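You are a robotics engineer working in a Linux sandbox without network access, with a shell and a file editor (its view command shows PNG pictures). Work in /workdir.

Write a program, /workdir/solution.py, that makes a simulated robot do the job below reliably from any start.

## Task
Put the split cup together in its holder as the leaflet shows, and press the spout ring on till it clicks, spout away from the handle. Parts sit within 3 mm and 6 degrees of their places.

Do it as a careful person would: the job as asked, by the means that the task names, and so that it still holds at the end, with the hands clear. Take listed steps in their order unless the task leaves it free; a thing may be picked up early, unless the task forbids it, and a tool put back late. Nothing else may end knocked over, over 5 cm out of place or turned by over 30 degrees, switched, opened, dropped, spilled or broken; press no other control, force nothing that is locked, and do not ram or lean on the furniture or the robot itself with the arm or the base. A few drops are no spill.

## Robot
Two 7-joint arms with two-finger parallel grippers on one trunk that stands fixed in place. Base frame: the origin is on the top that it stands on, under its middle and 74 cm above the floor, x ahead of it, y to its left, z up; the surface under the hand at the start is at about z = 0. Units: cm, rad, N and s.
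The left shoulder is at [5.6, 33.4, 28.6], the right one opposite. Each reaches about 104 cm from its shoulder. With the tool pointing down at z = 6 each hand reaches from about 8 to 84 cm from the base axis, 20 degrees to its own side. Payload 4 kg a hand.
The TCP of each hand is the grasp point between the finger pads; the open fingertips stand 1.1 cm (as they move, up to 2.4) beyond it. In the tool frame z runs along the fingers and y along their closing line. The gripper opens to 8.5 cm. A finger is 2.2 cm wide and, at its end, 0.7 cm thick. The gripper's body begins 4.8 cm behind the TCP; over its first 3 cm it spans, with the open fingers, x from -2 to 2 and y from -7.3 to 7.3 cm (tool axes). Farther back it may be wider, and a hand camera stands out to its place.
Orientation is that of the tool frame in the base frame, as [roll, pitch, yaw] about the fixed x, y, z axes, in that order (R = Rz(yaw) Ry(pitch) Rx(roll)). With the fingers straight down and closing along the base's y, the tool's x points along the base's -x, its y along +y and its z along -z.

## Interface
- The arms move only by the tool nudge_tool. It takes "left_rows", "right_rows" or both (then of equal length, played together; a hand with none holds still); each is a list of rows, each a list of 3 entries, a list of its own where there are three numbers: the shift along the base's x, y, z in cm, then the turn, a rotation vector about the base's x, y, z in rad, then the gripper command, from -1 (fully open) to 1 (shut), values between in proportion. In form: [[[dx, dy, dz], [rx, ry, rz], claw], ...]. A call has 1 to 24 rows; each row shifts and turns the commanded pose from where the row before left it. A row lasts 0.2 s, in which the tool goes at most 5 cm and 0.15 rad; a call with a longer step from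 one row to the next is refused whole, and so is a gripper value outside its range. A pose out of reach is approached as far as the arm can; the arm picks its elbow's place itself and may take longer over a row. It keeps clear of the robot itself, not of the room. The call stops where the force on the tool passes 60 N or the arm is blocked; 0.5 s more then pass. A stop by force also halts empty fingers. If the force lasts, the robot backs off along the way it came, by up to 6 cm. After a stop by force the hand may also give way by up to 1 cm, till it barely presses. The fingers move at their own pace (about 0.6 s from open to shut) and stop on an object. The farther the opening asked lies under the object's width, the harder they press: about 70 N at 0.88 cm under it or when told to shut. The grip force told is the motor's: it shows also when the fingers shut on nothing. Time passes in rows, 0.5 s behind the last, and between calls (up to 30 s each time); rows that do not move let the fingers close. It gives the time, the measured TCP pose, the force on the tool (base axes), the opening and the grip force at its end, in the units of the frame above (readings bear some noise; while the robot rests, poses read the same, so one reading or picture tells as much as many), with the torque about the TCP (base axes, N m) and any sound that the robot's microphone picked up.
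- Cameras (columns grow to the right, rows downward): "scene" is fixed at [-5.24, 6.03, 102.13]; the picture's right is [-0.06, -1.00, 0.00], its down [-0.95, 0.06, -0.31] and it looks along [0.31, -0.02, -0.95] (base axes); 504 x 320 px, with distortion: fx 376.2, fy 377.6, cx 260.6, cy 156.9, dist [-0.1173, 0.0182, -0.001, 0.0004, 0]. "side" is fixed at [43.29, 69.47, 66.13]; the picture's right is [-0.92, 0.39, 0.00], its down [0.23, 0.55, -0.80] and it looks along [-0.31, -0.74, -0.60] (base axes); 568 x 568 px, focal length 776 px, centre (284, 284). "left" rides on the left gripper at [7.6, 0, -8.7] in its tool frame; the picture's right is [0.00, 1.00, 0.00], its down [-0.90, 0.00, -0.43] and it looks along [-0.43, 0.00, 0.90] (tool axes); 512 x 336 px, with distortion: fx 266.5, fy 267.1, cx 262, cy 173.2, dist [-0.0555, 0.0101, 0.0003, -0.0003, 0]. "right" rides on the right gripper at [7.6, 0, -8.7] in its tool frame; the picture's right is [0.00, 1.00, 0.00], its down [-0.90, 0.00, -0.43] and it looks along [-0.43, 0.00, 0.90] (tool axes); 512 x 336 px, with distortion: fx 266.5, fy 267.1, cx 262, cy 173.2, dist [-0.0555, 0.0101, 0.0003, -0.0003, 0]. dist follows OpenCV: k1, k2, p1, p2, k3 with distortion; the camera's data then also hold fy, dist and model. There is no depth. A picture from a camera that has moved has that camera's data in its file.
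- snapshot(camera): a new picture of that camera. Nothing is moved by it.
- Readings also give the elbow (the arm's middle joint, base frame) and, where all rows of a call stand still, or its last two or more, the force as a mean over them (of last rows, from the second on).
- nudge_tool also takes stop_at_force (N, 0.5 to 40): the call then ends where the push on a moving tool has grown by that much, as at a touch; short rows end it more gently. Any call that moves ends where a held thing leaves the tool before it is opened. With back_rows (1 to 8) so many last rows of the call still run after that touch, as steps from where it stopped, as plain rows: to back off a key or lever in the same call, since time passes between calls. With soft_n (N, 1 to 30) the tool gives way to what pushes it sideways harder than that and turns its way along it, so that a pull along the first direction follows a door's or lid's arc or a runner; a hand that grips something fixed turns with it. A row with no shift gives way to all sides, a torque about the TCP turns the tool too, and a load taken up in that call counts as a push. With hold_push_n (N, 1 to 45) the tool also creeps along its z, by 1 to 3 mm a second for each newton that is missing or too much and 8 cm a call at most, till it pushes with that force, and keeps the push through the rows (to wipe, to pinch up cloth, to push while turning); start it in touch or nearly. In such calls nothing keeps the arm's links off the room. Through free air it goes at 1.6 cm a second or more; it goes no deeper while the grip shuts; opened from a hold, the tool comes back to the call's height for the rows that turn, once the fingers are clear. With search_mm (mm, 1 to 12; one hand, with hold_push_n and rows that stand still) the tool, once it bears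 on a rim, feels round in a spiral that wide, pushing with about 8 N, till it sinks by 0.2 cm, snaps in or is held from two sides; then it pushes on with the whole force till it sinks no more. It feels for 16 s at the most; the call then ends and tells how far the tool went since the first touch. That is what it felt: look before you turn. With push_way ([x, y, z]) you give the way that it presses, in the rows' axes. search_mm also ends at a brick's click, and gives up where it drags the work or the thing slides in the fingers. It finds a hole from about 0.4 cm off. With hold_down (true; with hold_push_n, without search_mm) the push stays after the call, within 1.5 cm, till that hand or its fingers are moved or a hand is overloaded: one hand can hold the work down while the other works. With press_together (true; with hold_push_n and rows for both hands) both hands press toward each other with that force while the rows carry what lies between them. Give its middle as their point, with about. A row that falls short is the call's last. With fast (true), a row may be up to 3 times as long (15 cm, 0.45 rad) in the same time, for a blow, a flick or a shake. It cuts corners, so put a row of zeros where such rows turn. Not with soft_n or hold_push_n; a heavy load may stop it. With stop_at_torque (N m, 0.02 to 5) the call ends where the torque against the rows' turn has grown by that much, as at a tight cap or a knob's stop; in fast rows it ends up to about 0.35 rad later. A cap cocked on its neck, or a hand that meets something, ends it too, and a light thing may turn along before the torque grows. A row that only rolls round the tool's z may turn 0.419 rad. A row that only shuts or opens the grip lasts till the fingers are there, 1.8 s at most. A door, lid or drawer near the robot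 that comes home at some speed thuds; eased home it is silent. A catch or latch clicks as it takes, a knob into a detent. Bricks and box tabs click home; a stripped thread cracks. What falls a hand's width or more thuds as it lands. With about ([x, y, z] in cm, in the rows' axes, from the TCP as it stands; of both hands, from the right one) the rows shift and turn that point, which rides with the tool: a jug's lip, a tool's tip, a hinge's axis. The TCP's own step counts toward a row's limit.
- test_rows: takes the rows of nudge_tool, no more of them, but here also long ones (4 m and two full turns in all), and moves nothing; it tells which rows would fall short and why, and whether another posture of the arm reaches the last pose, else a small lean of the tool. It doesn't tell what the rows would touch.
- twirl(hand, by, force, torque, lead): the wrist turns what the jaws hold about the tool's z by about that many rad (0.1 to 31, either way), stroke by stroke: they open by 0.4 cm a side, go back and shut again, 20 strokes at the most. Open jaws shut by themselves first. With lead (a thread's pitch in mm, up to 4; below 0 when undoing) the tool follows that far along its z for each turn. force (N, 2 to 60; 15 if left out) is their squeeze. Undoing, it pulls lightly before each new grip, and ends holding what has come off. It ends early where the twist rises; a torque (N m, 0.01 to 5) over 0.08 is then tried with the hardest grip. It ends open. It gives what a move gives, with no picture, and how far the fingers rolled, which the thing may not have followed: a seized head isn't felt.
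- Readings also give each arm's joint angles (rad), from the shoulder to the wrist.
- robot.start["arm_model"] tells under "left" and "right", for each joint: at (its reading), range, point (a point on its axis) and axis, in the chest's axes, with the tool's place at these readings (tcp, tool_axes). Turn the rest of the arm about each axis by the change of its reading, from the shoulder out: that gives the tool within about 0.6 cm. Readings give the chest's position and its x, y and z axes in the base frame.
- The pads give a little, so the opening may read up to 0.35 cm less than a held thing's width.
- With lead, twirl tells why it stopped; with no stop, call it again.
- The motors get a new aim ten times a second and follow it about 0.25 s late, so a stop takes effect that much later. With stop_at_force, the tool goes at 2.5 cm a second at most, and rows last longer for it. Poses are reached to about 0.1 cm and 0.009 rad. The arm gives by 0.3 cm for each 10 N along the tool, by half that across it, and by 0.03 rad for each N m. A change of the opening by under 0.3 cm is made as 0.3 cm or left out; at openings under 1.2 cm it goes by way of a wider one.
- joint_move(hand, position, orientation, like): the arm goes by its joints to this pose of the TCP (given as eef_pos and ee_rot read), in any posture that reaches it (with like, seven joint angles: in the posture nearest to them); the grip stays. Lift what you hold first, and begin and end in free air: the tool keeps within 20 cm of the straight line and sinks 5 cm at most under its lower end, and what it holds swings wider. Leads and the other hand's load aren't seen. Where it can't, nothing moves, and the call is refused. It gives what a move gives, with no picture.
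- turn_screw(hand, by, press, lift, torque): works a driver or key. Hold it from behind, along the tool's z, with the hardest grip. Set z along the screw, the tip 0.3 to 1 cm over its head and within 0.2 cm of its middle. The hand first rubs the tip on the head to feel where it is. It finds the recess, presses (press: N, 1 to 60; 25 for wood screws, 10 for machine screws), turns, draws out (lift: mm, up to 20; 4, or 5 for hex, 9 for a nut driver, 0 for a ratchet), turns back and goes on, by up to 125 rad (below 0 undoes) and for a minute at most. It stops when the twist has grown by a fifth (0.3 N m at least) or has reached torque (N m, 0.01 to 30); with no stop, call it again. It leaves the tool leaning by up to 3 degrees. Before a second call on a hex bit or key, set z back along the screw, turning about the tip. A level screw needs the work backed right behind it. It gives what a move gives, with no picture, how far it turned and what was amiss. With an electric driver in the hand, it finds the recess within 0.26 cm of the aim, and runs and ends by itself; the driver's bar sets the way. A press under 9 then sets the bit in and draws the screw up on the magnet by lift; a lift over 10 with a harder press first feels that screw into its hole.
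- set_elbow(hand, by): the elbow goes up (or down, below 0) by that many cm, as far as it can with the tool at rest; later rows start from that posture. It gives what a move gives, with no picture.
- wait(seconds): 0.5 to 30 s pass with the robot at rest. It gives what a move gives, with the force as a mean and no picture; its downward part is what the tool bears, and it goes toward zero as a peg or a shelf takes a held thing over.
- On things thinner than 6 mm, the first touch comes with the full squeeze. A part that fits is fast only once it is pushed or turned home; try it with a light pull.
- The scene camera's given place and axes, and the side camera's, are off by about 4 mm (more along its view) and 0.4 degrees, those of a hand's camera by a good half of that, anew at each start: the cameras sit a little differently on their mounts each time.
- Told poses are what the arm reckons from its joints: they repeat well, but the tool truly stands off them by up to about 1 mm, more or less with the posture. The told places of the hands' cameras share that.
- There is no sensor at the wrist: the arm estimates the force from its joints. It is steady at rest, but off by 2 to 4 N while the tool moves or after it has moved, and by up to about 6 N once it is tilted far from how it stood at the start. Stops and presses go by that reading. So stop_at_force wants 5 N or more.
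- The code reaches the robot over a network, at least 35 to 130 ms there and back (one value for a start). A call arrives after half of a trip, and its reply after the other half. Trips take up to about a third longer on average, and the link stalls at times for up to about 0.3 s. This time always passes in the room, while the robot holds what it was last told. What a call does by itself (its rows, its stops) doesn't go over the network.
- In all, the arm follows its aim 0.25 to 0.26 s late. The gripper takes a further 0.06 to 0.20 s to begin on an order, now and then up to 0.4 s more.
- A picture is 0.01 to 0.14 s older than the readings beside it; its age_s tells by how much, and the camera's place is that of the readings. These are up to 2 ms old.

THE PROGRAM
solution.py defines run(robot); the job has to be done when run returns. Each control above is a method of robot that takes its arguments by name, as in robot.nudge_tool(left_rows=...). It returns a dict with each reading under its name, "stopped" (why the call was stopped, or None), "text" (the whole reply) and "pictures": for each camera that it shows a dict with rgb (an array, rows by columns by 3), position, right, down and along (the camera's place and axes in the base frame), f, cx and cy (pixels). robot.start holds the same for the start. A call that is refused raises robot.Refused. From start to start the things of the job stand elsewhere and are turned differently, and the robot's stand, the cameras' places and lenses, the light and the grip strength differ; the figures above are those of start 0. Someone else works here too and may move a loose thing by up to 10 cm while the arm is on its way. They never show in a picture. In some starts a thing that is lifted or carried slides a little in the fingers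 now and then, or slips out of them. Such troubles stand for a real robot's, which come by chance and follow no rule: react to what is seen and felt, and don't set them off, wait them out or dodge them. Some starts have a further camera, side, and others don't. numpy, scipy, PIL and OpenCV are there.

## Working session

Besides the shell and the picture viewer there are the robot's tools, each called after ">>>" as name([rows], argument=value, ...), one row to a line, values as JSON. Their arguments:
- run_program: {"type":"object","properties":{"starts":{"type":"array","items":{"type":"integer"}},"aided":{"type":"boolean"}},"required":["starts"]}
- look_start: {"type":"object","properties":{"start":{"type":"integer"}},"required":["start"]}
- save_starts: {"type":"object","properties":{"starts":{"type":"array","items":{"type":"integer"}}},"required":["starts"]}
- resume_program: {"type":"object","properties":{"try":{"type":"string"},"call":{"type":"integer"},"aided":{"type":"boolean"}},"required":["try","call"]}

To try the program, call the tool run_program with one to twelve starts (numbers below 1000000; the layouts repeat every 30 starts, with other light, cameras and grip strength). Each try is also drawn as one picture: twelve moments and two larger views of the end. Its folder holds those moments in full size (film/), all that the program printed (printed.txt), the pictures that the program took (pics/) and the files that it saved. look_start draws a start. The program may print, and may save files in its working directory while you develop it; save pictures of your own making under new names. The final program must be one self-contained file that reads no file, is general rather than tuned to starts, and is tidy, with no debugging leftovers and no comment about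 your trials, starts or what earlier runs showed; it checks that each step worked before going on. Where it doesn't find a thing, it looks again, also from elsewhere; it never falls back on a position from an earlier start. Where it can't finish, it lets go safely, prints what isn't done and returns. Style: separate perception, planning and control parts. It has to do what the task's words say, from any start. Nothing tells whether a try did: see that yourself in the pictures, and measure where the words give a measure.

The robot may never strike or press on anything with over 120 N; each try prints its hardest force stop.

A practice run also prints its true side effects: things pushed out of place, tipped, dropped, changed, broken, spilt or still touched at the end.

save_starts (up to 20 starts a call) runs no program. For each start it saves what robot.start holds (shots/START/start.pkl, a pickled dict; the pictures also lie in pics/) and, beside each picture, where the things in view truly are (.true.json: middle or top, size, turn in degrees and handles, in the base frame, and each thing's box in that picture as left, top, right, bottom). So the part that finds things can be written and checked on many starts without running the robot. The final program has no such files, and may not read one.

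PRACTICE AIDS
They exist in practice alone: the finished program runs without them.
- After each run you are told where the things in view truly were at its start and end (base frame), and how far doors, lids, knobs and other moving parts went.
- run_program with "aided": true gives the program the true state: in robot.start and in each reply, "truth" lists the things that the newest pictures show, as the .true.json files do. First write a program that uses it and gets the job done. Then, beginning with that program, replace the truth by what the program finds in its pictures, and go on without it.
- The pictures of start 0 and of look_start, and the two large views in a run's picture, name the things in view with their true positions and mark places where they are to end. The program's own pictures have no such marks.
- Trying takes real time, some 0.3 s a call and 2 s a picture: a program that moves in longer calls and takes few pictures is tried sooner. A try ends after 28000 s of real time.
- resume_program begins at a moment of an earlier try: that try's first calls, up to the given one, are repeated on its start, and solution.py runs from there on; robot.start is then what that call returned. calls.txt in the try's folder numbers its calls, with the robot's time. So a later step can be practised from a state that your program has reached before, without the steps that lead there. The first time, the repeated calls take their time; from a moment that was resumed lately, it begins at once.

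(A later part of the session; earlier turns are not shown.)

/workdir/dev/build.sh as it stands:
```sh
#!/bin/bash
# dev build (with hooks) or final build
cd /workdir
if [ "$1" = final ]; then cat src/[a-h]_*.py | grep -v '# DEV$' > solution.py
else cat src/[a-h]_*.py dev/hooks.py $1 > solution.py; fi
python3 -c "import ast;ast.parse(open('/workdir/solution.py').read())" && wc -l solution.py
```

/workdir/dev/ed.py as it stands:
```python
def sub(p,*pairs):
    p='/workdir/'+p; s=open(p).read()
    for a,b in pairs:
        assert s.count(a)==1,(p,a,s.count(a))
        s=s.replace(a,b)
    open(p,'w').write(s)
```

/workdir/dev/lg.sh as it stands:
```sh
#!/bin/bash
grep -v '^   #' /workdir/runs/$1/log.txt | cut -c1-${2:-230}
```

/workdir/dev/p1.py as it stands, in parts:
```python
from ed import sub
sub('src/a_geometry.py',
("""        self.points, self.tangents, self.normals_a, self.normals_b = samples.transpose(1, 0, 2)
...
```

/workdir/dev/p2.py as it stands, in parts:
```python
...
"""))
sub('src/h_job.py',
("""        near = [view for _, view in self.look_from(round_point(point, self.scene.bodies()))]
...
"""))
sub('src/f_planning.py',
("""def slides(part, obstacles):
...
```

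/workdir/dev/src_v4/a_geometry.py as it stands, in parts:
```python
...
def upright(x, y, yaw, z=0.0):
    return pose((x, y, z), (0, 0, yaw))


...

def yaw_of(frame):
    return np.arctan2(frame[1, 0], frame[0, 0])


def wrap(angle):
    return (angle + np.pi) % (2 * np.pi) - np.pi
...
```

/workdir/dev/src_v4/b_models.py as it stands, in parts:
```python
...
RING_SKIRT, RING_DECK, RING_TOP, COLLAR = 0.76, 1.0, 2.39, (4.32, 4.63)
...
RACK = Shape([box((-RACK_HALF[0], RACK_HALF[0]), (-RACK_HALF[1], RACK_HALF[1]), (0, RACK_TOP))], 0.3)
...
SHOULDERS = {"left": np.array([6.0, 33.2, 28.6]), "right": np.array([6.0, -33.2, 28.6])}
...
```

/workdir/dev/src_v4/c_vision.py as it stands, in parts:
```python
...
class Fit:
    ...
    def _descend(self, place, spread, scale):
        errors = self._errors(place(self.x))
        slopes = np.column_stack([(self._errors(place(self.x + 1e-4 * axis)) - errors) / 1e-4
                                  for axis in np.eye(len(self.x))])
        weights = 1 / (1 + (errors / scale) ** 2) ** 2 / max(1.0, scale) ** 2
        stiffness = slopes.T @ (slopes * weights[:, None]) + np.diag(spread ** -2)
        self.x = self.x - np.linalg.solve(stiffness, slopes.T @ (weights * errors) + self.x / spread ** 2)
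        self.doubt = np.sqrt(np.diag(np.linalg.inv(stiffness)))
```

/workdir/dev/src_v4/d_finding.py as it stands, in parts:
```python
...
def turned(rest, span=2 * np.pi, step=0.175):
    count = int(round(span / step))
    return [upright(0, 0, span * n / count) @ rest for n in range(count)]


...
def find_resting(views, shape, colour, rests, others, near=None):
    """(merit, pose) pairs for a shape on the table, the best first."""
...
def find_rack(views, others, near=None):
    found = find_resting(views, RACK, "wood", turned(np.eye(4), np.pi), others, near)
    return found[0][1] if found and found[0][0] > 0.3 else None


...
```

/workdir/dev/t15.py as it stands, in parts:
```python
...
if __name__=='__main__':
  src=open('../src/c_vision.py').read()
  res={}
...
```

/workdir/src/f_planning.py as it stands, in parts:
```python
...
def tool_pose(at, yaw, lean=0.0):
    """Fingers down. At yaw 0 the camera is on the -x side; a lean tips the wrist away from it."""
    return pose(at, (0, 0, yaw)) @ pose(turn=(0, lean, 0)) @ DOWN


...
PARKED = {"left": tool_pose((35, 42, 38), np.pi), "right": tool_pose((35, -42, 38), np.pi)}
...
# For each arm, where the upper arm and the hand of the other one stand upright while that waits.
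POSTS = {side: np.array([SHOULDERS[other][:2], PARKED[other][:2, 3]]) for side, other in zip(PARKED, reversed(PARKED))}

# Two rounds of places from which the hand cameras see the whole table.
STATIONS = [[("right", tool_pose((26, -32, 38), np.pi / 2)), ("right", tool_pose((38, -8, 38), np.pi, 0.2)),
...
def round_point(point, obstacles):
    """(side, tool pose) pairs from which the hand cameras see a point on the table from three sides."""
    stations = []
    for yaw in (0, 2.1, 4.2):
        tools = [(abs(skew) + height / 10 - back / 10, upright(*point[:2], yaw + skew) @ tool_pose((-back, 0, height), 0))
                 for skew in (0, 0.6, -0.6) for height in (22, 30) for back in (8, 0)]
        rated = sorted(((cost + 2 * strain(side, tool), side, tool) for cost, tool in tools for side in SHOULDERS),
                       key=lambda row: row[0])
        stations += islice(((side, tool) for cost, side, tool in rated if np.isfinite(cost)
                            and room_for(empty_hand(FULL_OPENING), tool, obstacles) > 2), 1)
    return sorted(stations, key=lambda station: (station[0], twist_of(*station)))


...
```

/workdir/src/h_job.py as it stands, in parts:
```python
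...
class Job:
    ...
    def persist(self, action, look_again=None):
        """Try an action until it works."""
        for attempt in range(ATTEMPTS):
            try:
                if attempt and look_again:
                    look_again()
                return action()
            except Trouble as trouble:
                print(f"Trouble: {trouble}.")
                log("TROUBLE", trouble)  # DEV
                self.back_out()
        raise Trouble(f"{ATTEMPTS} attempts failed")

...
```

View /tmp/v.png

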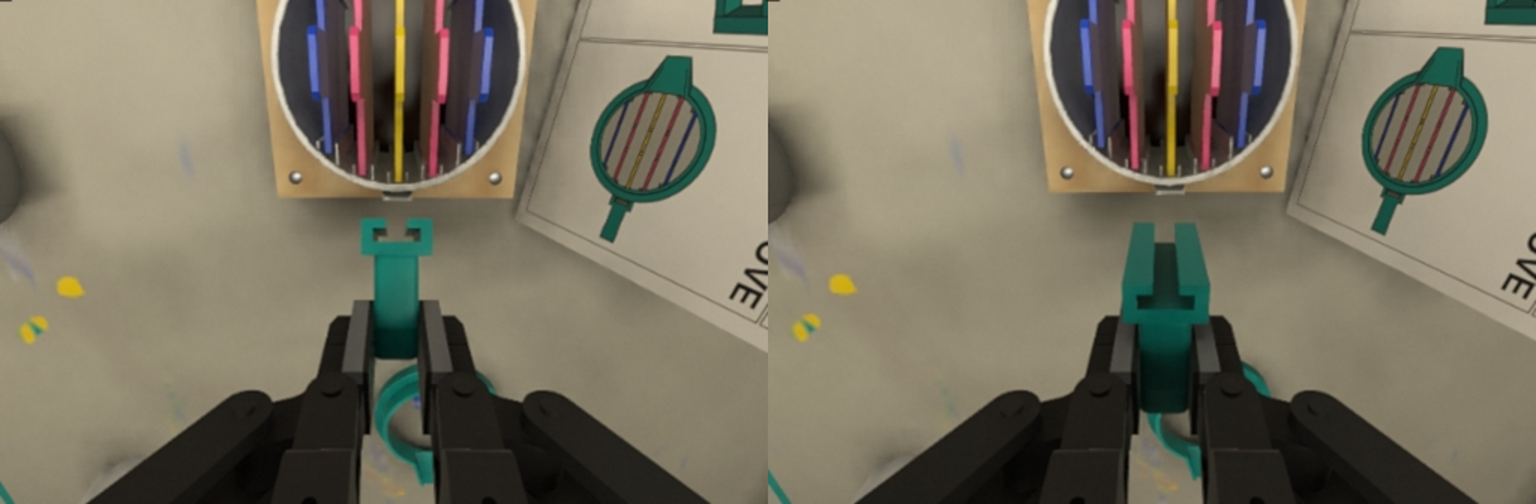

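```bash
cd /workdir; cat src/b_models.py src/d_finding.py
```

```text
# --- The parts. Each one's origin is at the middle of its underside, z up. ------------

HOLDER_HALF, HOLDER_TOP = 7.2, 2.0
CUP_RADIUS, CUP_FLOOR, CUP_RIM = 5.0, 1.0, 8.6
RIM_MIDDLE, RAIL_FOOT, RAIL_TOP = 4.82, 2.8, 7.6
RING_RESTS, RING_HOME = 8.0, 7.8
DIVIDER_BODY, DIVIDER_TOP, TAB_WIDTH = 7.5, 9.5, 2.4
DIVIDER_WIDTHS = {"yellow": 9.3, "pink": 8.7, "blue": 6.9}
HANDLE_TOP = 4.8
RING_SKIRT, RING_DECK, RING_TOP, COLLAR = 0.76, 1.0, 2.39, (4.32, 4.63)


def divider_shape(width):
    """Flat across x; the tab stands on the middle of the upper edge."""
    sides, half = (-0.15, 0.15), TAB_WIDTH / 2
    tab = [(half, DIVIDER_BODY), (half, DIVIDER_TOP - 0.4), (half - 0.4, DIVIDER_TOP)]
    return Shape([box(sides, (-width / 2, width / 2), (0, DIVIDER_BODY)),
                  np.array([(x, s * y, z) for x in sides for s in (-1, 1) for y, z in tab])], 0.2)


def handle_shape():
    """The T-slot opens toward -y; the loop stands out toward +y."""
    tall = (0, HANDLE_TOP)
    solids = [box((-1.1, 1.1), (-1.5, -1.1), tall),
              box((-0.68, 0.68), (-1.3, 2.0), (0, 0.8), 0.1),
              box((-0.68, 0.68), (-1.3, 2.0), (HANDLE_TOP - 0.8, HANDLE_TOP), 0.1),
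              box((-0.7, 0.7), (1.08, 2.19), tall, 0.14)]
    for side in (-1, 1):
        solids += [box((side * 0.76, side * 1.1), (-2.19, -1.4), tall),
                   box((side * 0.35, side * 1.1), (-2.19, -1.92), tall)]
    return Shape(solids, 0.12)


def ring_shape():
    """A skirt, a deck and a collar; the spout points toward -y through a gap in the collar."""
    inner, outer = COLLAR
    angles = np.linspace(-np.pi / 2, 1.5 * np.pi, 49)
    solids = []
    for n in range(48):
        sector = angles[n:n + 2]
        solids.append(revolve([(5.1, 0), (5.36, 0), (5.36, RING_DECK), (5.1, RING_DECK)], sector))
        solids.append(revolve([(r, z) for r in (inner, 5.15) for z in (RING_SKIRT, RING_DECK)], sector))
        if 3 <= n < 45:
            solids.append(revolve([(r, z) for r in COLLAR for z in (RING_SKIRT, RING_TOP)], sector))
    wall = [(1.62, -4.0, 1.0), (1.87, -4.25, 1.0), (1.62, -4.0, RING_TOP), (1.87, -4.25, RING_TOP),
            (0.75, -7.0, 2.0), (1.0, -7.0, 2.0), (0.75, -7.0, RING_TOP), (1.0, -7.0, RING_TOP)]
    floor = [(1.7, -4.14, 0.9), (1.7, -4.14, 1.15), (0.9, -7.0, 2.0), (0.9, -7.0, 2.1)]
    mirror = np.array([-1, 1, 1])
    return Shape(solids + [np.array(wall), wall * mirror, np.vstack([floor, floor * mirror])], 0.3)


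@dataclass(eq=False)
class Kind:
    """A sort of part. Its underside meets the cup at the height entry; below guided it is in its guide.

    twins are the turns that leave it looking the same, downs the directions in which it can rest.
    """
    name: str
    shape: Shape
    colour: str
    entry: float
    guided: float
    twins: list
    downs: list

    def apart(self, a, b):
        """How far the part at pose a is from covering itself at pose b."""
        corners = self.shape.corners
        return min(np.linalg.norm(apply(a @ twin, corners) - apply(b, corners), axis=1).max()
                   for twin in self.twins)


YELLOW, PINK, BLUE = DIVIDERS = [
    Kind(f"{colour} divider", divider_shape(width), colour, CUP_RIM, 7.55, [pose(), pose(turn=np.pi * UP)], [X, -X])
    for colour, width in DIVIDER_WIDTHS.items()]
HANDLE = Kind("handle", handle_shape(), "teal", RAIL_TOP, 7.0, [pose(), pose(HANDLE_TOP * UP, np.pi * Y)],
              [-UP, UP, -Y, 0.13 * Y + X, 0.13 * Y - X])
RING = Kind("spout ring", ring_shape(), "teal", CUP_RIM, 8.2, [pose()], [-UP])

# The leaflet's steps: each part with its pose in the cup, whose rail faces -y.
STEPS = [(kind, upright(x, 0, 0, CUP_FLOOR))
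         for kind, x in ((YELLOW, 0), (PINK, 1.5), (PINK, -1.5), (BLUE, 3), (BLUE, -3))]
STEPS += [(HANDLE, upright(0, -7.3, np.pi, RAIL_FOOT)), (RING, upright(0, 0, np.pi, RING_RESTS))]

HOLDER = Shape([box((-HOLDER_HALF, HOLDER_HALF), (-HOLDER_HALF, HOLDER_HALF), (0, HOLDER_TOP))], 0.3)
CUP_WALL = Shape([revolve([(r, z) for r in (4.65, CUP_RADIUS) for z in (HOLDER_TOP, CUP_RIM)], (a, a + np.pi / 12))
                  for a in np.arange(24) * np.pi / 12], 0.7)
CUP = Shape(CUP_WALL.solids + [box((-1.1, 1.1), (-6.2, -4.7), (1.0, RAIL_FOOT)),
                               box((-0.7, 0.7), (-5.7, -4.7), (RAIL_FOOT, RAIL_TOP))], 0.7)
RACK_HALF, RACK_TOP, RACK_FLOOR = (8.2, 5.4), 2.6, 0.6
RACK = Shape([box((-RACK_HALF[0], RACK_HALF[0]), (-RACK_HALF[1], RACK_HALF[1]), (0, RACK_TOP))], 0.3)
RACK_SLOTS = 3.2 * np.arange(-2, 3)

# The leaflet's origin is the middle of its foot; the sheet leans back toward +x.
LEAFLET_SLOPE = np.array([np.cos(1.1), 0, np.sin(1.1)])
LEAFLET = Shape([np.array([(x, y, z) for y in (-21, 21)
                           for x, z in ((0, 0), (13.6, 26.7), (19.5, 0))], float)], 1.0)

# The room ends at the leaflet's back. The wall's origin is on its face.
WALL = Shape([box((0, 5), (-100, 100), (0, 100))], 50.0)
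MAST = Shape([cylinder(4.8, (0, 9), 16), box((-12, 7.4), (-2.55, 2.55), (9, 11)),
              np.vstack([box((-3, 1), (-2, 2), (11,)), box((-16, -12), (-2, 2), (60,))])], 1.0)
SHOULDERS = {"left": np.array([6.0, 33.2, 28.6]), "right": np.array([6.0, -33.2, 28.6])}
ARM_BASE = Shape([cylinder(5.0, (0, 33), 12)], 1.5)
ROBOT = [Body(MAST, np.eye(4))] + [Body(ARM_BASE, pose(at * (1, 1, 0))) for at in SHOULDERS.values()]


# --- The gripper, in the tool frame. ---------------------------------------------------

CAMERA_AT = np.array([7.6, 0.0, -8.7])
CAMERA_PITCH = 0.445
FULL_OPENING = 8.5


def fingertip(opening):
    """How far the fingertips stand beyond the TCP; they swing out on their links as they shut."""
    return np.sqrt(5.7 ** 2 - (opening / 2 - 0.5) ** 2) - 3.2


def finger_solids(opening):
    tip, half = fingertip(opening), opening / 2
    elbow = 5.9 + 0.17 * opening
    solids = []
    for side in (-1, 1):
        solids += [box((-1.1, 1.1), (side * half, side * (half + 0.7)), (tip - 3.8, tip)),
                   box((-0.8, 0.8), (side * half, side * (half + 1.3)), (tip - 3.8, tip - 0.6))]
        links = [(half, tip - 3.8), (half + 1.4, tip - 3.8), (half + 3.1, tip - 4.6),
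                 (elbow, tip - 9.2), (0.6, -8.0)]
        solids.append(np.array([(x, side * y, z) for x in (-1.9, 1.9) for y, z in links]))
    return solids


@lru_cache(maxsize=None)
def _gripper(opening):
    return Shape(finger_solids(opening) + [
        box((-2, 2), (-4.3, 4.3), (-10, -4.8)), cylinder(4.0, (-26, -9.5), 8), cylinder(6.0, (-36, -26), 8),
        box((3, 10), (-1.8, 1.8), (-12.5, -7.8)), box((3, 8.3), (-4.5, 4.5), (-18.5, -12.5)),
        box((-5.4, -3), (-1.8, 1.8), (-12.5, -8.2))], 0.6)


def gripper(opening):
    """The whole hand with its cameras and wrist."""
    return _gripper(round(float(np.clip(opening, 0, FULL_OPENING)), 1))


# --- Finding things anywhere on the table. ---------------------------------------------

TABLE_LOW, TABLE_HIGH = np.array([-12.0, -68.0]), np.array([72.0, 68.0])

# How far a thing's shift and turn may be from what is expected.
ON_TABLE = (1.0, 1.0, 0.05, 1e-3, 1e-3, 0.15)
IN_RACK = (0.3, 0.3, 0.05, 0.02, 0.02, 0.05)
ASKEW = (0.3, 0.3, 0.15, 0.03, 0.03, 0.06)
IN_CUP = (0.1, 0.1, 0.1, 0.004, 0.004, 0.03)

# Coloured spots of the leaflet's print: along its y, and up the sheet.
LEAFLET_SPOTS = {"teal": [(12.7, 10.4), (12.7, 8.8), (11.2, 13.4), (5.3, 7.5), (7.3, 9.0), (-4.3, 7.1),
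                          (-1.2, 8.3), (-7.2, 8.6), (-9.1, 8.9), (-11.3, 6.6), (-17.4, 6.6), (-14.4, 3.8),
                          (-14.4, 9.4)],
                 "yellow": [(6.0, 21.2), (4.2, 22.3)], "pink": [(-4.0, 21.5), (-6.0, 22.0)],
                 "blue": [(-14.2, 21.8), (-15.6, 20.6)]}


def leaflet_match(views, places, blur):
    """How well the print is seen for each (x, y, yaw) of the leaflet."""
    cos, sin = np.cos(places[:, 2:]), np.sin(places[:, 2:])
    total = np.zeros(len(places))
    for colour, spots in LEAFLET_SPOTS.items():
        x, y, z = np.array([LEAFLET_SLOPE * up + (0, along, 0) for along, up in spots]).T
        points = np.stack([places[:, :1] + cos * x - sin * y, places[:, 1:2] + sin * x + cos * y,
                           z + 0 * cos], -1)
        for view in views:
            spread = blur * view.focal[0] / view.camera[2, 3]
            seen = np.sqrt(cv2.GaussianBlur(view.colour(colour), (0, 0), spread).clip(0))
            pixels = view.project(points)
            total += np.sum((sample(seen, pixels) - 0.2) * view.inside(pixels), 1)
    return total


def find_leaflet(views):
    def best_of(xs, ys, yaws, blur):
        places = np.stack(np.meshgrid(xs, ys, yaws), -1).reshape(-1, 3)
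        match = leaflet_match(views, places, blur)
        return places[match.argmax()], match.max()

    (x, y, yaw), _ = best_of(np.arange(20, 70, 1.4), np.arange(-35, 35, 1.4), np.arange(-0.6, 0.61, 0.1), 0.8)
    steps = np.linspace(-1, 1, 11)
    (x, y, yaw), match = best_of(x + 1.5 * steps, y + 1.5 * steps, yaw + 0.12 * steps, 0.35)
    return upright(x, y, yaw) if match > 5 else None


def patches(view, colour, height, least_area, others):
    """Patches of a colour over the table: middle point, pixels a cm and half size in pixels."""
    _, _, stats, _ = cv2.connectedComponentsWithStats(
        cv2.morphologyEx((view.colour(colour) > 0.5).astype(np.uint8), cv2.MORPH_CLOSE, np.ones((3, 3))))
    if len(stats) < 2:
        return []
    halves = stats[1:, 2:4] / 2
    points, depths = view.on_level(stats[1:, :2] + halves - 0.5, height)
    scales = view.focal[0] / depths
    keep = (stats[1:, 4] / scales ** 2 > least_area) & view.unhidden(points, others)
    keep &= np.all((points[:, :2] > TABLE_LOW) & (points[:, :2] < TABLE_HIGH), 1)
    return list(zip(points[keep], scales[keep], halves[keep]))


def slide_outline(view, shape, frame, tint, scale, half):
    """The best level shift of a placed shape's outline over a colour map, and its contrast."""
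    points, _, out = shape.outline(apply(inverse(frame), view.camera[:3, 3]), 1 / view.focal[0])
    middle = apply(frame, shape.middle)
    centre = view.project(middle)
    offset = max(0.28, 1.4 / scale)
    inner, outer = (view.project(apply(frame, points + side * offset * out)) - centre for side in (-1, 1))
    if len(points) < 10 or np.abs(outer).max() > 300:
        return 0.0, frame
    radius = np.abs(np.vstack([inner, outer])).max(0).astype(int) + 2
    kernel = np.zeros(2 * radius[::-1] + 1, np.float32)
    for pixels, sign in ((inner, 1), (outer, -1)):
        np.add.at(kernel, tuple((pixels + radius).round().astype(int).T[::-1]), sign / len(points))
    play = (np.abs(half - radius) + 1.5 * scale).astype(int)
    window = cv2.getRectSubPix(tint, tuple(2 * (radius + play) + 1), tuple(centre))
    _, contrast, _, best = cv2.minMaxLoc(cv2.matchTemplate(window, kernel, cv2.TM_CCORR))
    found, _ = view.on_level(centre + best - play, middle[2])
    return contrast, shifted(frame, found[0] - middle)


def guess_poses(view, shape, colour, rests, others, near=None):
    """(contrast, pose) guesses for a shape that rests in one of these poses, shifted over the table."""
    guesses = []
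    middle = shape.middle
    least_area = 0.07 * np.prod(np.sort(shape.high - shape.low)[1:])
    for point, scale, half in patches(view, colour, apply(rests[0], middle)[2], least_area, others):
        if near is not None and np.linalg.norm(point[:2] - near[:2]) > 16:
            continue
        tint = cv2.GaussianBlur(view.colour(colour), (0, 0), max(0.6, 0.15 * scale))
        for rest in rests:
            frame = shifted(rest, (point - apply(rest, middle)) * (1, 1, 0))
            guesses.append(slide_outline(view, shape, frame, tint, scale, half))
    return guesses


def turned(rest, span=2 * np.pi, step=0.175):
    count = int(round(span / step))
    return [upright(0, 0, span * n / count) @ rest for n in range(count)]


def best_distinct(rated, count, alike):
    """The best (merit, pose) pairs, leaving out those that are like a better one."""
    kept = []
    for merit, frame in sorted(rated, key=lambda pair: -pair[0]):
        if len(kept) < count and not any(alike(frame, other) for _, other in kept):
            kept.append((merit, frame))
    return kept


def fit_pose(models, views, frame, spread=ON_TABLE, reaches=(5, 3, 2)):
    """Shift and turn a thing to fit the views: the share of its edges found, and its pose."""
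    items = [(model, view) for model in models for view in views]

    def place(x):
        moved = nudged(frame, x)
        return [(moved, view.camera) for _, view in items]

    fit = Fit(items, place, spread, reaches)
    return fit.count.sum() / max(fit.expected.sum(), 40), fit.places[0][0]


def find_resting(views, shape, colour, rests, others, near=None):
    """(merit, pose) pairs for a shape on the table, the best first."""
    guesses = [guess for view in views for guess in guess_poses(view, shape, colour, rests, others, near)]
    guesses = best_distinct([guess for guess in guesses if guess[0] > 0.2], 8,
                            lambda a, b: np.all(np.less(gap_between(a, b), (2, 0.4))))
    fits = [fit_pose([Outline(shape, colour, others)], views, frame) for _, frame in guesses]
    return best_distinct(fits, 3, lambda a, b: gap_between(a, b)[0] < 1.5)


def spout_aligned(views, ring, others):
    """The ring's pose turned about its axis to where the views show the spout, if they do."""
    probes = [(x, y, 2.0) for x, y in ((-0.7, -6.1), (0.7, -6.1), (-0.6, -6.7), (0.6, -6.7),
                                       (-1.8, -6.2), (1.8, -6.2), (-1.45, -6.9), (1.45, -6.9))]
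    frames = [ring @ turn for turn in turned(np.eye(4), step=0.035)]
    points = np.vstack([apply(frame, probes) for frame in frames])
    contrast = np.zeros(len(frames))
    for view in views:
        pixels = view.project(points)
        seen = view.inside(pixels) & view.unhidden(points, others, RING.colour)
        tints = (sample(view.colour(RING.colour), pixels[None])[0] - 0.5) * seen
        contrast += tints.reshape(-1, 8) @ np.repeat([0.25, -0.25], 4)
    contrast = gaussian_filter(contrast, 1.0, mode="wrap")
    log("SPOUT", round(contrast.max(), 2), "at", np.degrees(wrap(0.035 * contrast.argmax())).round(), "here", round(contrast[0], 2))  # DEV
    return frames[contrast.argmax()] if contrast.max() > 0.55 else ring


def fit_part(kind, views, frame, spread, others):
    """The share of a part's edges that the views show near this pose, and its exact pose."""
    model = Outline(kind.shape, kind.colour, others)
    merit, frame = fit_pose([model], views, frame, spread, (8, 5, 3, 2, 2))
    if kind is RING:
        merit, frame = fit_pose([model], views, spout_aligned(views, frame, others), spread, (4, 3, 2))
    return merit, frame


def find_cup(views, others):
    """The cup's pose: its holder gives the place, the block under its rail the direction."""
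    found = []
    for _, holder in find_resting(views, HOLDER, "wood", turned(np.eye(4), np.pi / 2), others):
        models = [Outline(HOLDER, "wood", others + [Body(CUP, holder)]), Rim()]
        fits = [fit_pose(models, [view], holder, (1, 1, 0.3, 1e-4, 1e-4, 0.15)) for view in views]
        found.append((np.mean(sorted(merit for merit, _ in fits)[-2:]), holder))
    merit, holder = max(found, key=lambda pair: pair[0], default=(0, None))
    if merit < 0.5:
        return None

    def wood_at_block(cup):
        points = apply(cup, [(x, -5.95, RAIL_FOOT) for x in (-0.7, 0, 0.7)])
        shares = [sample(view.colour("wood"), view.project(points)[None]).mean() for view in views
                  if view.inside(view.project(points)).all()
                  and view.unhidden(points, [Body(CUP_WALL, cup)]).all()]
        return np.mean(shares) if shares else 0.5

    return min((holder @ quarter for quarter in turned(np.eye(4), step=np.pi / 2)), key=wood_at_block)


def find_rack(views, others, near=None):
    found = find_resting(views, RACK, "wood", turned(np.eye(4), np.pi), others, near)
    return found[0][1] if found and found[0][0] > 0.3 else None


def find_racked(views, rack, kind):
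    """(merit, pose) pairs for dividers of this kind in the rack's slots, the best first."""
    model = Outline(kind.shape, kind.colour, [Body(RACK, rack)])
    spread = (0.2, 0.2, 0.03, 0.01, 0.01, 0.02)
    fits = [fit_pose([model], views, rack @ pose((x, 0, RACK_FLOOR)), spread, (4, 2)) for x in RACK_SLOTS]
    return sorted(fits, key=lambda pair: -pair[0])


def calibrate(views, cup, others):
    """From views round the cup: the cup's pose and the camera's mount, or None if they do not fit."""
    models = [Outline(HOLDER, "wood", others + [Body(CUP, cup)]), Rim(others)]
    items = [(model, view) for view in views for model in models]

    def place(x):
        moved, mount = cup @ upright(*x[:3]), pose(x[3:6], x[6:])
        return [(moved, view.told @ mount) for _, view in items]

    fit = Fit(items, place, (1, 1, 0.1, 0.25, 0.25, 0.35, 0.005, 0.005, 0.005), (12, 8, 5, 3, 2, 2))
    if np.sum(fit.support[::2] > 0.6) < 2:
        return None
    return fit.places[0][0], pose(fit.x[3:6], fit.x[6:])


# --- Finding a part that has fallen and may lie any way round. -------------------------

CELL = 0.45


def traces(views, colour, others):
    """Points on the table where a colour shows that no known thing accounts for, the clearest first."""
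    sightings = []
    for view in views:
        pixels = np.argwhere(view.colour(colour) > 0.5)[:, ::-1]
        if len(pixels) == 0:
            continue
        points, depths = view.on_level(pixels, 0)
        known = [body for body in others if body.colour == colour or body.shape is LEAFLET]
        keep = np.all((points[:, :2] > TABLE_LOW) & (points[:, :2] < TABLE_HIGH), 1)
        keep[keep] = view.unhidden(points[keep], known)
        areas = np.zeros(view.image.shape[:2], np.float32)
        areas[tuple(pixels[keep].T[::-1])] = (depths[keep] / view.focal[0]) ** 2
        solid = cv2.morphologyEx((areas > 0).astype(np.uint8), cv2.MORPH_OPEN, np.ones((4, 4)))
        count, labels, stats, middles = cv2.connectedComponentsWithStats(solid)
        for n in range(1, count):
            patch = areas[labels == n]
            compact = min(1.0, 4 * len(patch) / stats[n, 2:4].max() ** 2)
            sightings.append((view.on_level(middles[n], 2.0)[0][0], min(patch.sum() * compact, 30)))
    found = []
    while sightings:
        points, weights = map(np.array, zip(*sightings))
        close = np.linalg.norm(points[:, None] - points, axis=2) < 5
        group = close[np.argmax(close @ weights ** 2)]
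        if weights[group].max() > 2:
            found.append(np.average(points[group], 0, weights[group] ** 2))
        sightings = [sighting for sighting, used in zip(sightings, group) if not used]
    return found


def colour_field(views, colour, corner, counts, others):
    """For each cell of a grid, how well the views that see it agree that it has the colour."""
    points = corner + CELL * np.indices(counts).reshape(3, -1).T
    agree, looks = np.full(len(points), 0.35), np.full(len(points), 0.5)
    for view in views:
        pixels = view.project(points)
        seen = view.inside(pixels)
        seen[seen] = view.unhidden(points[seen], others, colour)
        agree[seen] += map_coordinates(view.colour(colour), pixels[seen].T[::-1], order=1)
        looks += seen
    return ((agree / looks) ** 3 * (points[:, 2] > -0.3)).reshape(counts)


def search_field(field, corner, shape):
    """(merit, pose) pairs for a shape in a colour field: the best of many random poses, improved."""
    random = np.random.default_rng(0)
    cloud = random.uniform(shape.low - 0.9, shape.high + 0.9, (5000, 3))
    distance = shape.distance(cloud)
    inner, outer = cloud[distance < 0][:70], cloud[(distance > 0.5) & (distance < 0.9)][:70]
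    probes = np.vstack([inner, outer]) - shape.middle
    weights = np.concatenate([np.full(len(inner), 1 / len(inner)), np.full(len(outer), -0.6 / len(outer))])

    def merits(grid, middles, turns):
        cells = (middles[:, :, None] + turns.as_matrix() @ probes.T - corner[:, None]) / CELL
        return map_coordinates(grid, cells.transpose(1, 0, 2), order=1) @ weights

    odds = gaussian_filter(field ** 2, 0.3 * shape.radius / CELL).ravel() ** 2 + 1e-12
    cells = np.unravel_index(random.choice(len(odds), 20000, p=odds / odds.sum()), field.shape)
    middles, turns = corner + CELL * np.transpose(cells), Rotation.from_quat(random.normal(size=(20000, 4)))
    soft = gaussian_filter(field, 1.0)
    best = np.argsort(-merits(soft, middles, turns))[:200]
    for stride in np.geomspace(0.9, 0.12, 16):
        parents = np.repeat(best, 14)
        strides = stride * (np.arange(len(parents)) % 14 > 0)[:, None]
        middles = middles[parents] + 0.6 * strides * random.normal(size=(len(parents), 3))
        turns = Rotation.from_rotvec(strides / shape.radius * random.normal(size=(len(parents), 3))) * turns[parents]
        rated = merits(soft if stride > 0.5 else field, middles, turns)
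        best = rated.reshape(-1, 14).argmax(1) + 14 * np.arange(len(best))
    return [(rated[n], pose(middles[n], turns[n].as_rotvec()) @ pose(-shape.middle)) for n in best]


def find_fallen(views, kind, point, others):
    """The pose that best fits the views for a part near a point."""
    half = kind.shape.radius + 4.5
    corner = np.array([point[0] - half, point[1] - half, -CELL])
    counts = (np.array([2 * half, 2 * half, 16]) / CELL).astype(int)
    found = search_field(colour_field(views, kind.colour, corner, counts, others), corner, kind.shape)
    guesses = best_distinct(found, 8, lambda a, b: kind.apart(a, b) < 1.5)
    model, rated = Outline(kind.shape, kind.colour, others), []
    for _, guess in guesses:
        def place(x):
            return [(guess @ nudged(pose(kind.shape.middle), x) @ pose(-kind.shape.middle), view.camera)
                    for view in views]

        fit = Fit([(model, view) for view in views], place, (0.6, 0.6, 0.6, 0.15, 0.15, 0.15), (8, 6, 4, 3, 2))
        rated.append((fit.count.sum() - 0.4 * fit.expected.sum(), fit.places[0][0]))
    log("FALLEN", kind.name, [round(a) for a, _ in rated])  # DEV
    return max(rated, key=lambda pair: pair[0])[1]


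def settled(kind, frame):
    """The pose set down flat on the table, or None if it is far from any way of resting there."""
    for down in kind.downs:
        turn = turn_onto(frame[:3, :3] @ unit(down), -UP)
        if np.linalg.norm(turn) < 0.1 and kind.shape.underside(frame) < 0.5:
            middle = pose(apply(frame, kind.shape.middle))
            return kind.shape.raised(middle @ pose(turn=turn) @ inverse(middle) @ frame, 0)
    return None
```

```bash
cd /workdir; dev/build.sh final; awk 'length>120{print FILENAME": "FNR": "length}' solution.py; python3 -m pyflakes solution.py 2>&1 | head; python3 - <<'EOF'
import ast,re
src=open('/workdir/solution.py').read()
t=ast.parse(src)
names=set()
for n in ast.walk(t):
    if isinstance(n,(ast.FunctionDef,ast.ClassDef)): names.add(n.name)
    elif isinstance(n,ast.Name) and isinstance(n.ctx,ast.Store): names.add(n.id)
    elif isinstance(n,ast.Attribute) and isinstance(n.ctx,ast.Store): names.add(n.attr)
    elif isinstance(n,ast.arg): names.add(n.arg)
    elif isinstance(n,ast.alias): names.add(n.name)
for k in sorted(names):
    if len(re.findall(r'\b'+re.escape(k)+r'\b',src))<2: print('once',k)
for f in ast.walk(t):
    if isinstance(f,ast.FunctionDef):
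        used={n.id for n in ast.walk(f) if isinstance(n,ast.Name) and isinstance(n.ctx,ast.Load)}
        for a in f.args.args:
            if a.arg not in used and a.arg!='self': print('unused arg',f.name,a.arg)
        for n in ast.walk(f):
            if isinstance(n,ast.Name) and isinstance(n.ctx,ast.Store) and n.id not in used and n.id!='_': print('unused var',f.name,n.id)
EOF
dev/build.sh
```

```text
2031 solution.py
solution.py: 1478: 122
python3.13: No module named pyflakes
once CAMERA_AT
once CAMERA_PITCH
once doubt
once numpy
once run
once yaw_of
unused var ring_shape outer
unused arg edges view
unused arg edges eye
2083 solution.py
```

```bash
cd /workdir; dev/lg.sh 027_start117 | awk '/PLAN.*spout/{f=1} f' | cut -c1-230; grep -n "^RING\|^ATGOAL" runs/027_start117/log.txt; grep -l "^STOPPED" runs/0*/log.txt | while read f; do echo $f $(grep -A30 "^STOPPED" $f | grep -E "Error|Trouble:" | tail -1 | cut -c1-120); done; grep -h "^CAL" runs/027_start117/log.txt
```

```text
PLAN left 0.73 spout ring [ 22.88 -24.3    0.08  -0.01  -0.03 176.01] grip 0.4 2.2 0.0 tilt 0.0 0.0 to [25.   0.8  9.3]
SPOUT 0.78 at 0.0 here 0.78
FOLLOW spout ring [0.89] [ 22.89 -24.22   0.06  -0.02  -0.03 176.02] was [ 22.88 -24.3    0.08  -0.01  -0.03 176.01]
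SPOUT 0.63 at 2.0 here 0.55
FOLLOW spout ring [0.83] [ 22.91 -24.26   0.08  -0.04  -0.03 175.82] was [ 22.89 -24.22   0.06  -0.02  -0.03 176.02]
GRIP [-0.01  0.02 -0.01  0.06  0.11  0.14] 0.45 [ 2.4 -0.9  0.3]
AIM [ -0.06   0.25  12.54   0.29   0.41 178.22] x [-0.031 -0.012  0.002  0.     0.001  0.001 -0.147 -0.099 -0.018 -0.008  0.004  0.03 ] [0.99 0.54 0.9 ] [ 99  28 112] 0 0
AIM [  0.15  -0.02   9.55  -0.66   0.17 179.52] x [-0.072 -0.017  0.017 -0.    -0.     0.    -0.014 -0.015 -0.046  0.     0.005  0.002] [0.99 0.   0.85] [99  0 97] 0 0
AIM [   0.09   -0.13    8.89   -0.08    0.01 -179.95] x [-0.021 -0.    -0.004 -0.     0.     0.001  0.025 -0.041  0.031  0.    -0.003 -0.004] [0.95 0.   0.9 ] [ 95   0 104] 0 0
OFF [  -0.02   -0.02    8.81   -0.08    0.01 -179.95]
ENTRY spout ring (0, 0) 7.94 in
DOWN [  0.02  -0.05   7.95  -0.07   0.23 180.  ]
LOOKS 3 of 3
SPOUT 2.81 at 0.0 here 2.81
ATGOAL 0.75 [-0.03 -0.04 -0.06 -0.12  0.17 -1.77]
FOUND spout ring 0.75 [ 25.01   0.06   8.01  -0.26  -0.18 178.08] askew
SPOUT 0.88 at 0.0 here 0.88
RING 0.57 [-0.03  0.03 -0.07  0.11 -0.01 -1.6 ]
PLACED spout ring 0.79
312:ATGOAL 0.75 [-0.03 -0.04 -0.06 -0.12  0.17 -1.77]
317:RING 0.57 [-0.03  0.03 -0.07  0.11 -0.01 -1.6 ]
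runs/015_start56/log.txt <run_path>.Trouble: 8 attempts failed
runs/015_start57/log.txt <run_path>.Trouble: 8 attempts failed
runs/016_start58/log.txt <run_path>.Trouble: 8 attempts failed
runs/016_start59/log.txt ValueError: need at least one array to concatenate
runs/016_start60/log.txt <run_path>.Trouble: 8 attempts failed
runs/017_start58/log.txt <run_path>.Trouble: 8 attempts failed
runs/017_start60/log.txt <run_path>.Trouble: 8 attempts failed
runs/021_start73/log.txt <run_path>.Trouble: 8 attempts failed
runs/025_start96/log.txt <run_path>.Trouble: 8 attempts failed
CAL left [25.    0.1   0.07 -0.    0.   -0.19] [-0.12  0.15  0.15  0.1  -0.23 -0.09]
CAL right [24.98  0.02  0.07 -0.    0.   -0.15] [-0.14  0.04  0.24  0.04 -0.17 -0.03]
```

```bash
cd /workdir; cat > /tmp/ed3.py <<'EOF'
from ed import sub
sub('src/a_geometry.py',('''def yaw_of(frame):
    return np.arctan2(frame[1, 0], frame[0, 0])


''',''))
sub('src/b_models.py',('''CAMERA_AT = np.array([7.6, 0.0, -8.7])
CAMERA_PITCH = 0.445
''',''),('''    inner, outer = COLLAR
''',''),('for r in (inner, 5.15)','for r in (COLLAR[0], 5.15)'))
sub('src/c_vision.py',('''        self.doubt = np.sqrt(np.diag(np.linalg.inv(stiffness)))
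''',''))
sub('src/d_finding.py',('''def find_rack(views, others, near=None):
    found = find_resting(views, RACK, "wood", turned(np.eye(4), np.pi), others, near)
''','''def find_rack(views, others):
    found = find_resting(views, RACK, "wood", turned(np.eye(4), np.pi), others)
'''))
sub('src/f_planning.py',('''        tools = [(abs(skew) + height / 10 - back / 10, upright(*point[:2], yaw + skew) @ tool_pose((-back, 0, height), 0))
''','''        tools = [(abs(skew) + (height - back) / 10, upright(*point[:2], yaw + skew) @ tool_pose((-back, 0, height), 0))
'''),
('''POSTS = {side: np.array([SHOULDERS[other][:2], PARKED[other][:2, 3]]) for side, other in zip(PARKED, reversed(PARKED))}
''','''POSTS = {side: np.array([SHOULDERS[other][:2], PARKED[other][:2, 3]])
         for side, other in (("left", "right"), ("right", "left"))}
'''))
sub('src/h_job.py',('''        """Try an action until it works."""
''','''        """Try an action until it works. A picture that cannot be evaluated counts as a trouble, too."""
'''),('''            except Trouble as trouble:
                print(f"Trouble''','''            except (Trouble, ValueError, cv2.error) as trouble:
                print(f"Trouble'''))
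EOF
PYTHONPATH=dev python3 /tmp/ed3.py; dev/build.sh final; awk 'length>120{print FILENAME": "FNR": "length}' solution.py; cat dev/e8.py; echo -----; cat dev/e9.py; grep -h "^TROUBLE.*slipped" runs/0*/log.txt | sort | uniq -c
```

```text
2024 solution.py

# injected slips (dev): open the fingers for a moment in mid carry
import random
_follow0, _pick0, _init0 = Hand.follow, Job.pick, Job.__init__
_D = dict(left=None)
def _init(self, robot):
    _init0(self, robot)
    rnd = _D['rnd'] = random.Random(int(robot.start['pictures']['scene']['rgb'].sum()))
    _D['steps'] = set(rnd.sample(range(5), 2)) | ({5} if rnd.random() < 0.6 else set()) | ({6} if rnd.random() < 0.3 else set())
def _pick(self, plan):
    if self.done in _D['steps']:
        _D['steps'].discard(self.done); _D['left'] = _D['rnd'].randint(10, 21)
        log("WILLDROP", _D['left'])
    _pick0(self, plan)
def _follow(self, path, **o):
    if _D['left'] is not None and self.part is not None:
        if _D['left'] < len(path):
            k = _D['left']; _D['left'] = None
            rows = self._rows(path[:k + 4])
            for r in rows[k:]: r[2] = 1 - 2 * (self.opening + 1.0) / FULL_OPENING
            if len(rows) > 24: self.link.call("nudge_tool", **{self.side + "_rows": rows[:-24]})
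            self.claw = rows[-1][2]
            self.link.call("nudge_tool", **{self.side + "_rows": rows[-24:]})
            self.aim = self.tool; self.part = None
            raise Trouble("DROPPED")
        _D['left'] -= len(path)
    return _follow0(self, path, **o)
Hand.follow, Job.pick, Job.__init__ = _follow, _pick, _init
-----

# injected slips (dev): open the fingers for a moment in mid carry
import random
_follow0, _pick0, _init0 = Hand.follow, Job.pick, Job.__init__
_D = dict(left=None)
def _init(self, robot):
    _init0(self, robot)
    rnd = _D['rnd'] = random.Random(int(robot.start['pictures']['scene']['rgb'].sum()))
    _D['steps'] = set(rnd.sample(range(5), 2)) | ({5} if rnd.random() < 0.5 else set()) | {6}
def _pick(self, plan):
    if self.done in _D['steps']:
        _D['steps'].discard(self.done); _D['left'] = _D['rnd'].randint(10, 21)
        log("WILLDROP", _D['left'])
    _pick0(self, plan)
def _follow(self, path, **o):
    if _D['left'] is not None and self.part is not None:
        if _D['left'] < len(path):
            k = _D['left']; _D['left'] = None
            rows = self._rows(path[:k + 4])
            for r in rows[k:]: r[2] = 1 - 2 * (self.opening + 1.0) / FULL_OPENING
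            if len(rows) > 24: self.link.call("nudge_tool", **{self.side + "_rows": rows[:-24]})
            self.claw = rows[-1][2]
            self.link.call("nudge_tool", **{self.side + "_rows": rows[-24:]})
            self.aim = self.tool; self.part = None
            raise Trouble("DROPPED")
        _D['left'] -= len(path)
    return _follow0(self, path, **o)
Hand.follow, Job.pick, Job.__init__ = _follow, _pick, _init
_choose0 = Job.choose
def _choose(self):
    for part in self.scene.loose(self.kind):
        if part.where is not None and part.play is not IN_RACK and part.kind in DIVIDERS and self.done not in _D.setdefault('dragged', set()):
            _D['dragged'].add(self.done)
            plan = self.reachable(drag_plans(part, self.scene.bodies(part)))
            if plan:
                log("FORCED DRAG", (plan.goal - part.where)[:3, 3])
                return plan, self.drag
    return _choose0(self)
Job.choose = _choose
      4 TROUBLE the blue divider slipped out of the fingers
      4 TROUBLE the pink divider slipped out of the fingers
      5 TROUBLE the spout ring slipped out of the fingers
```

```bash
cd /workdir; dev/build.sh dev/e8.py
```

```text
2104 solution.py
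```

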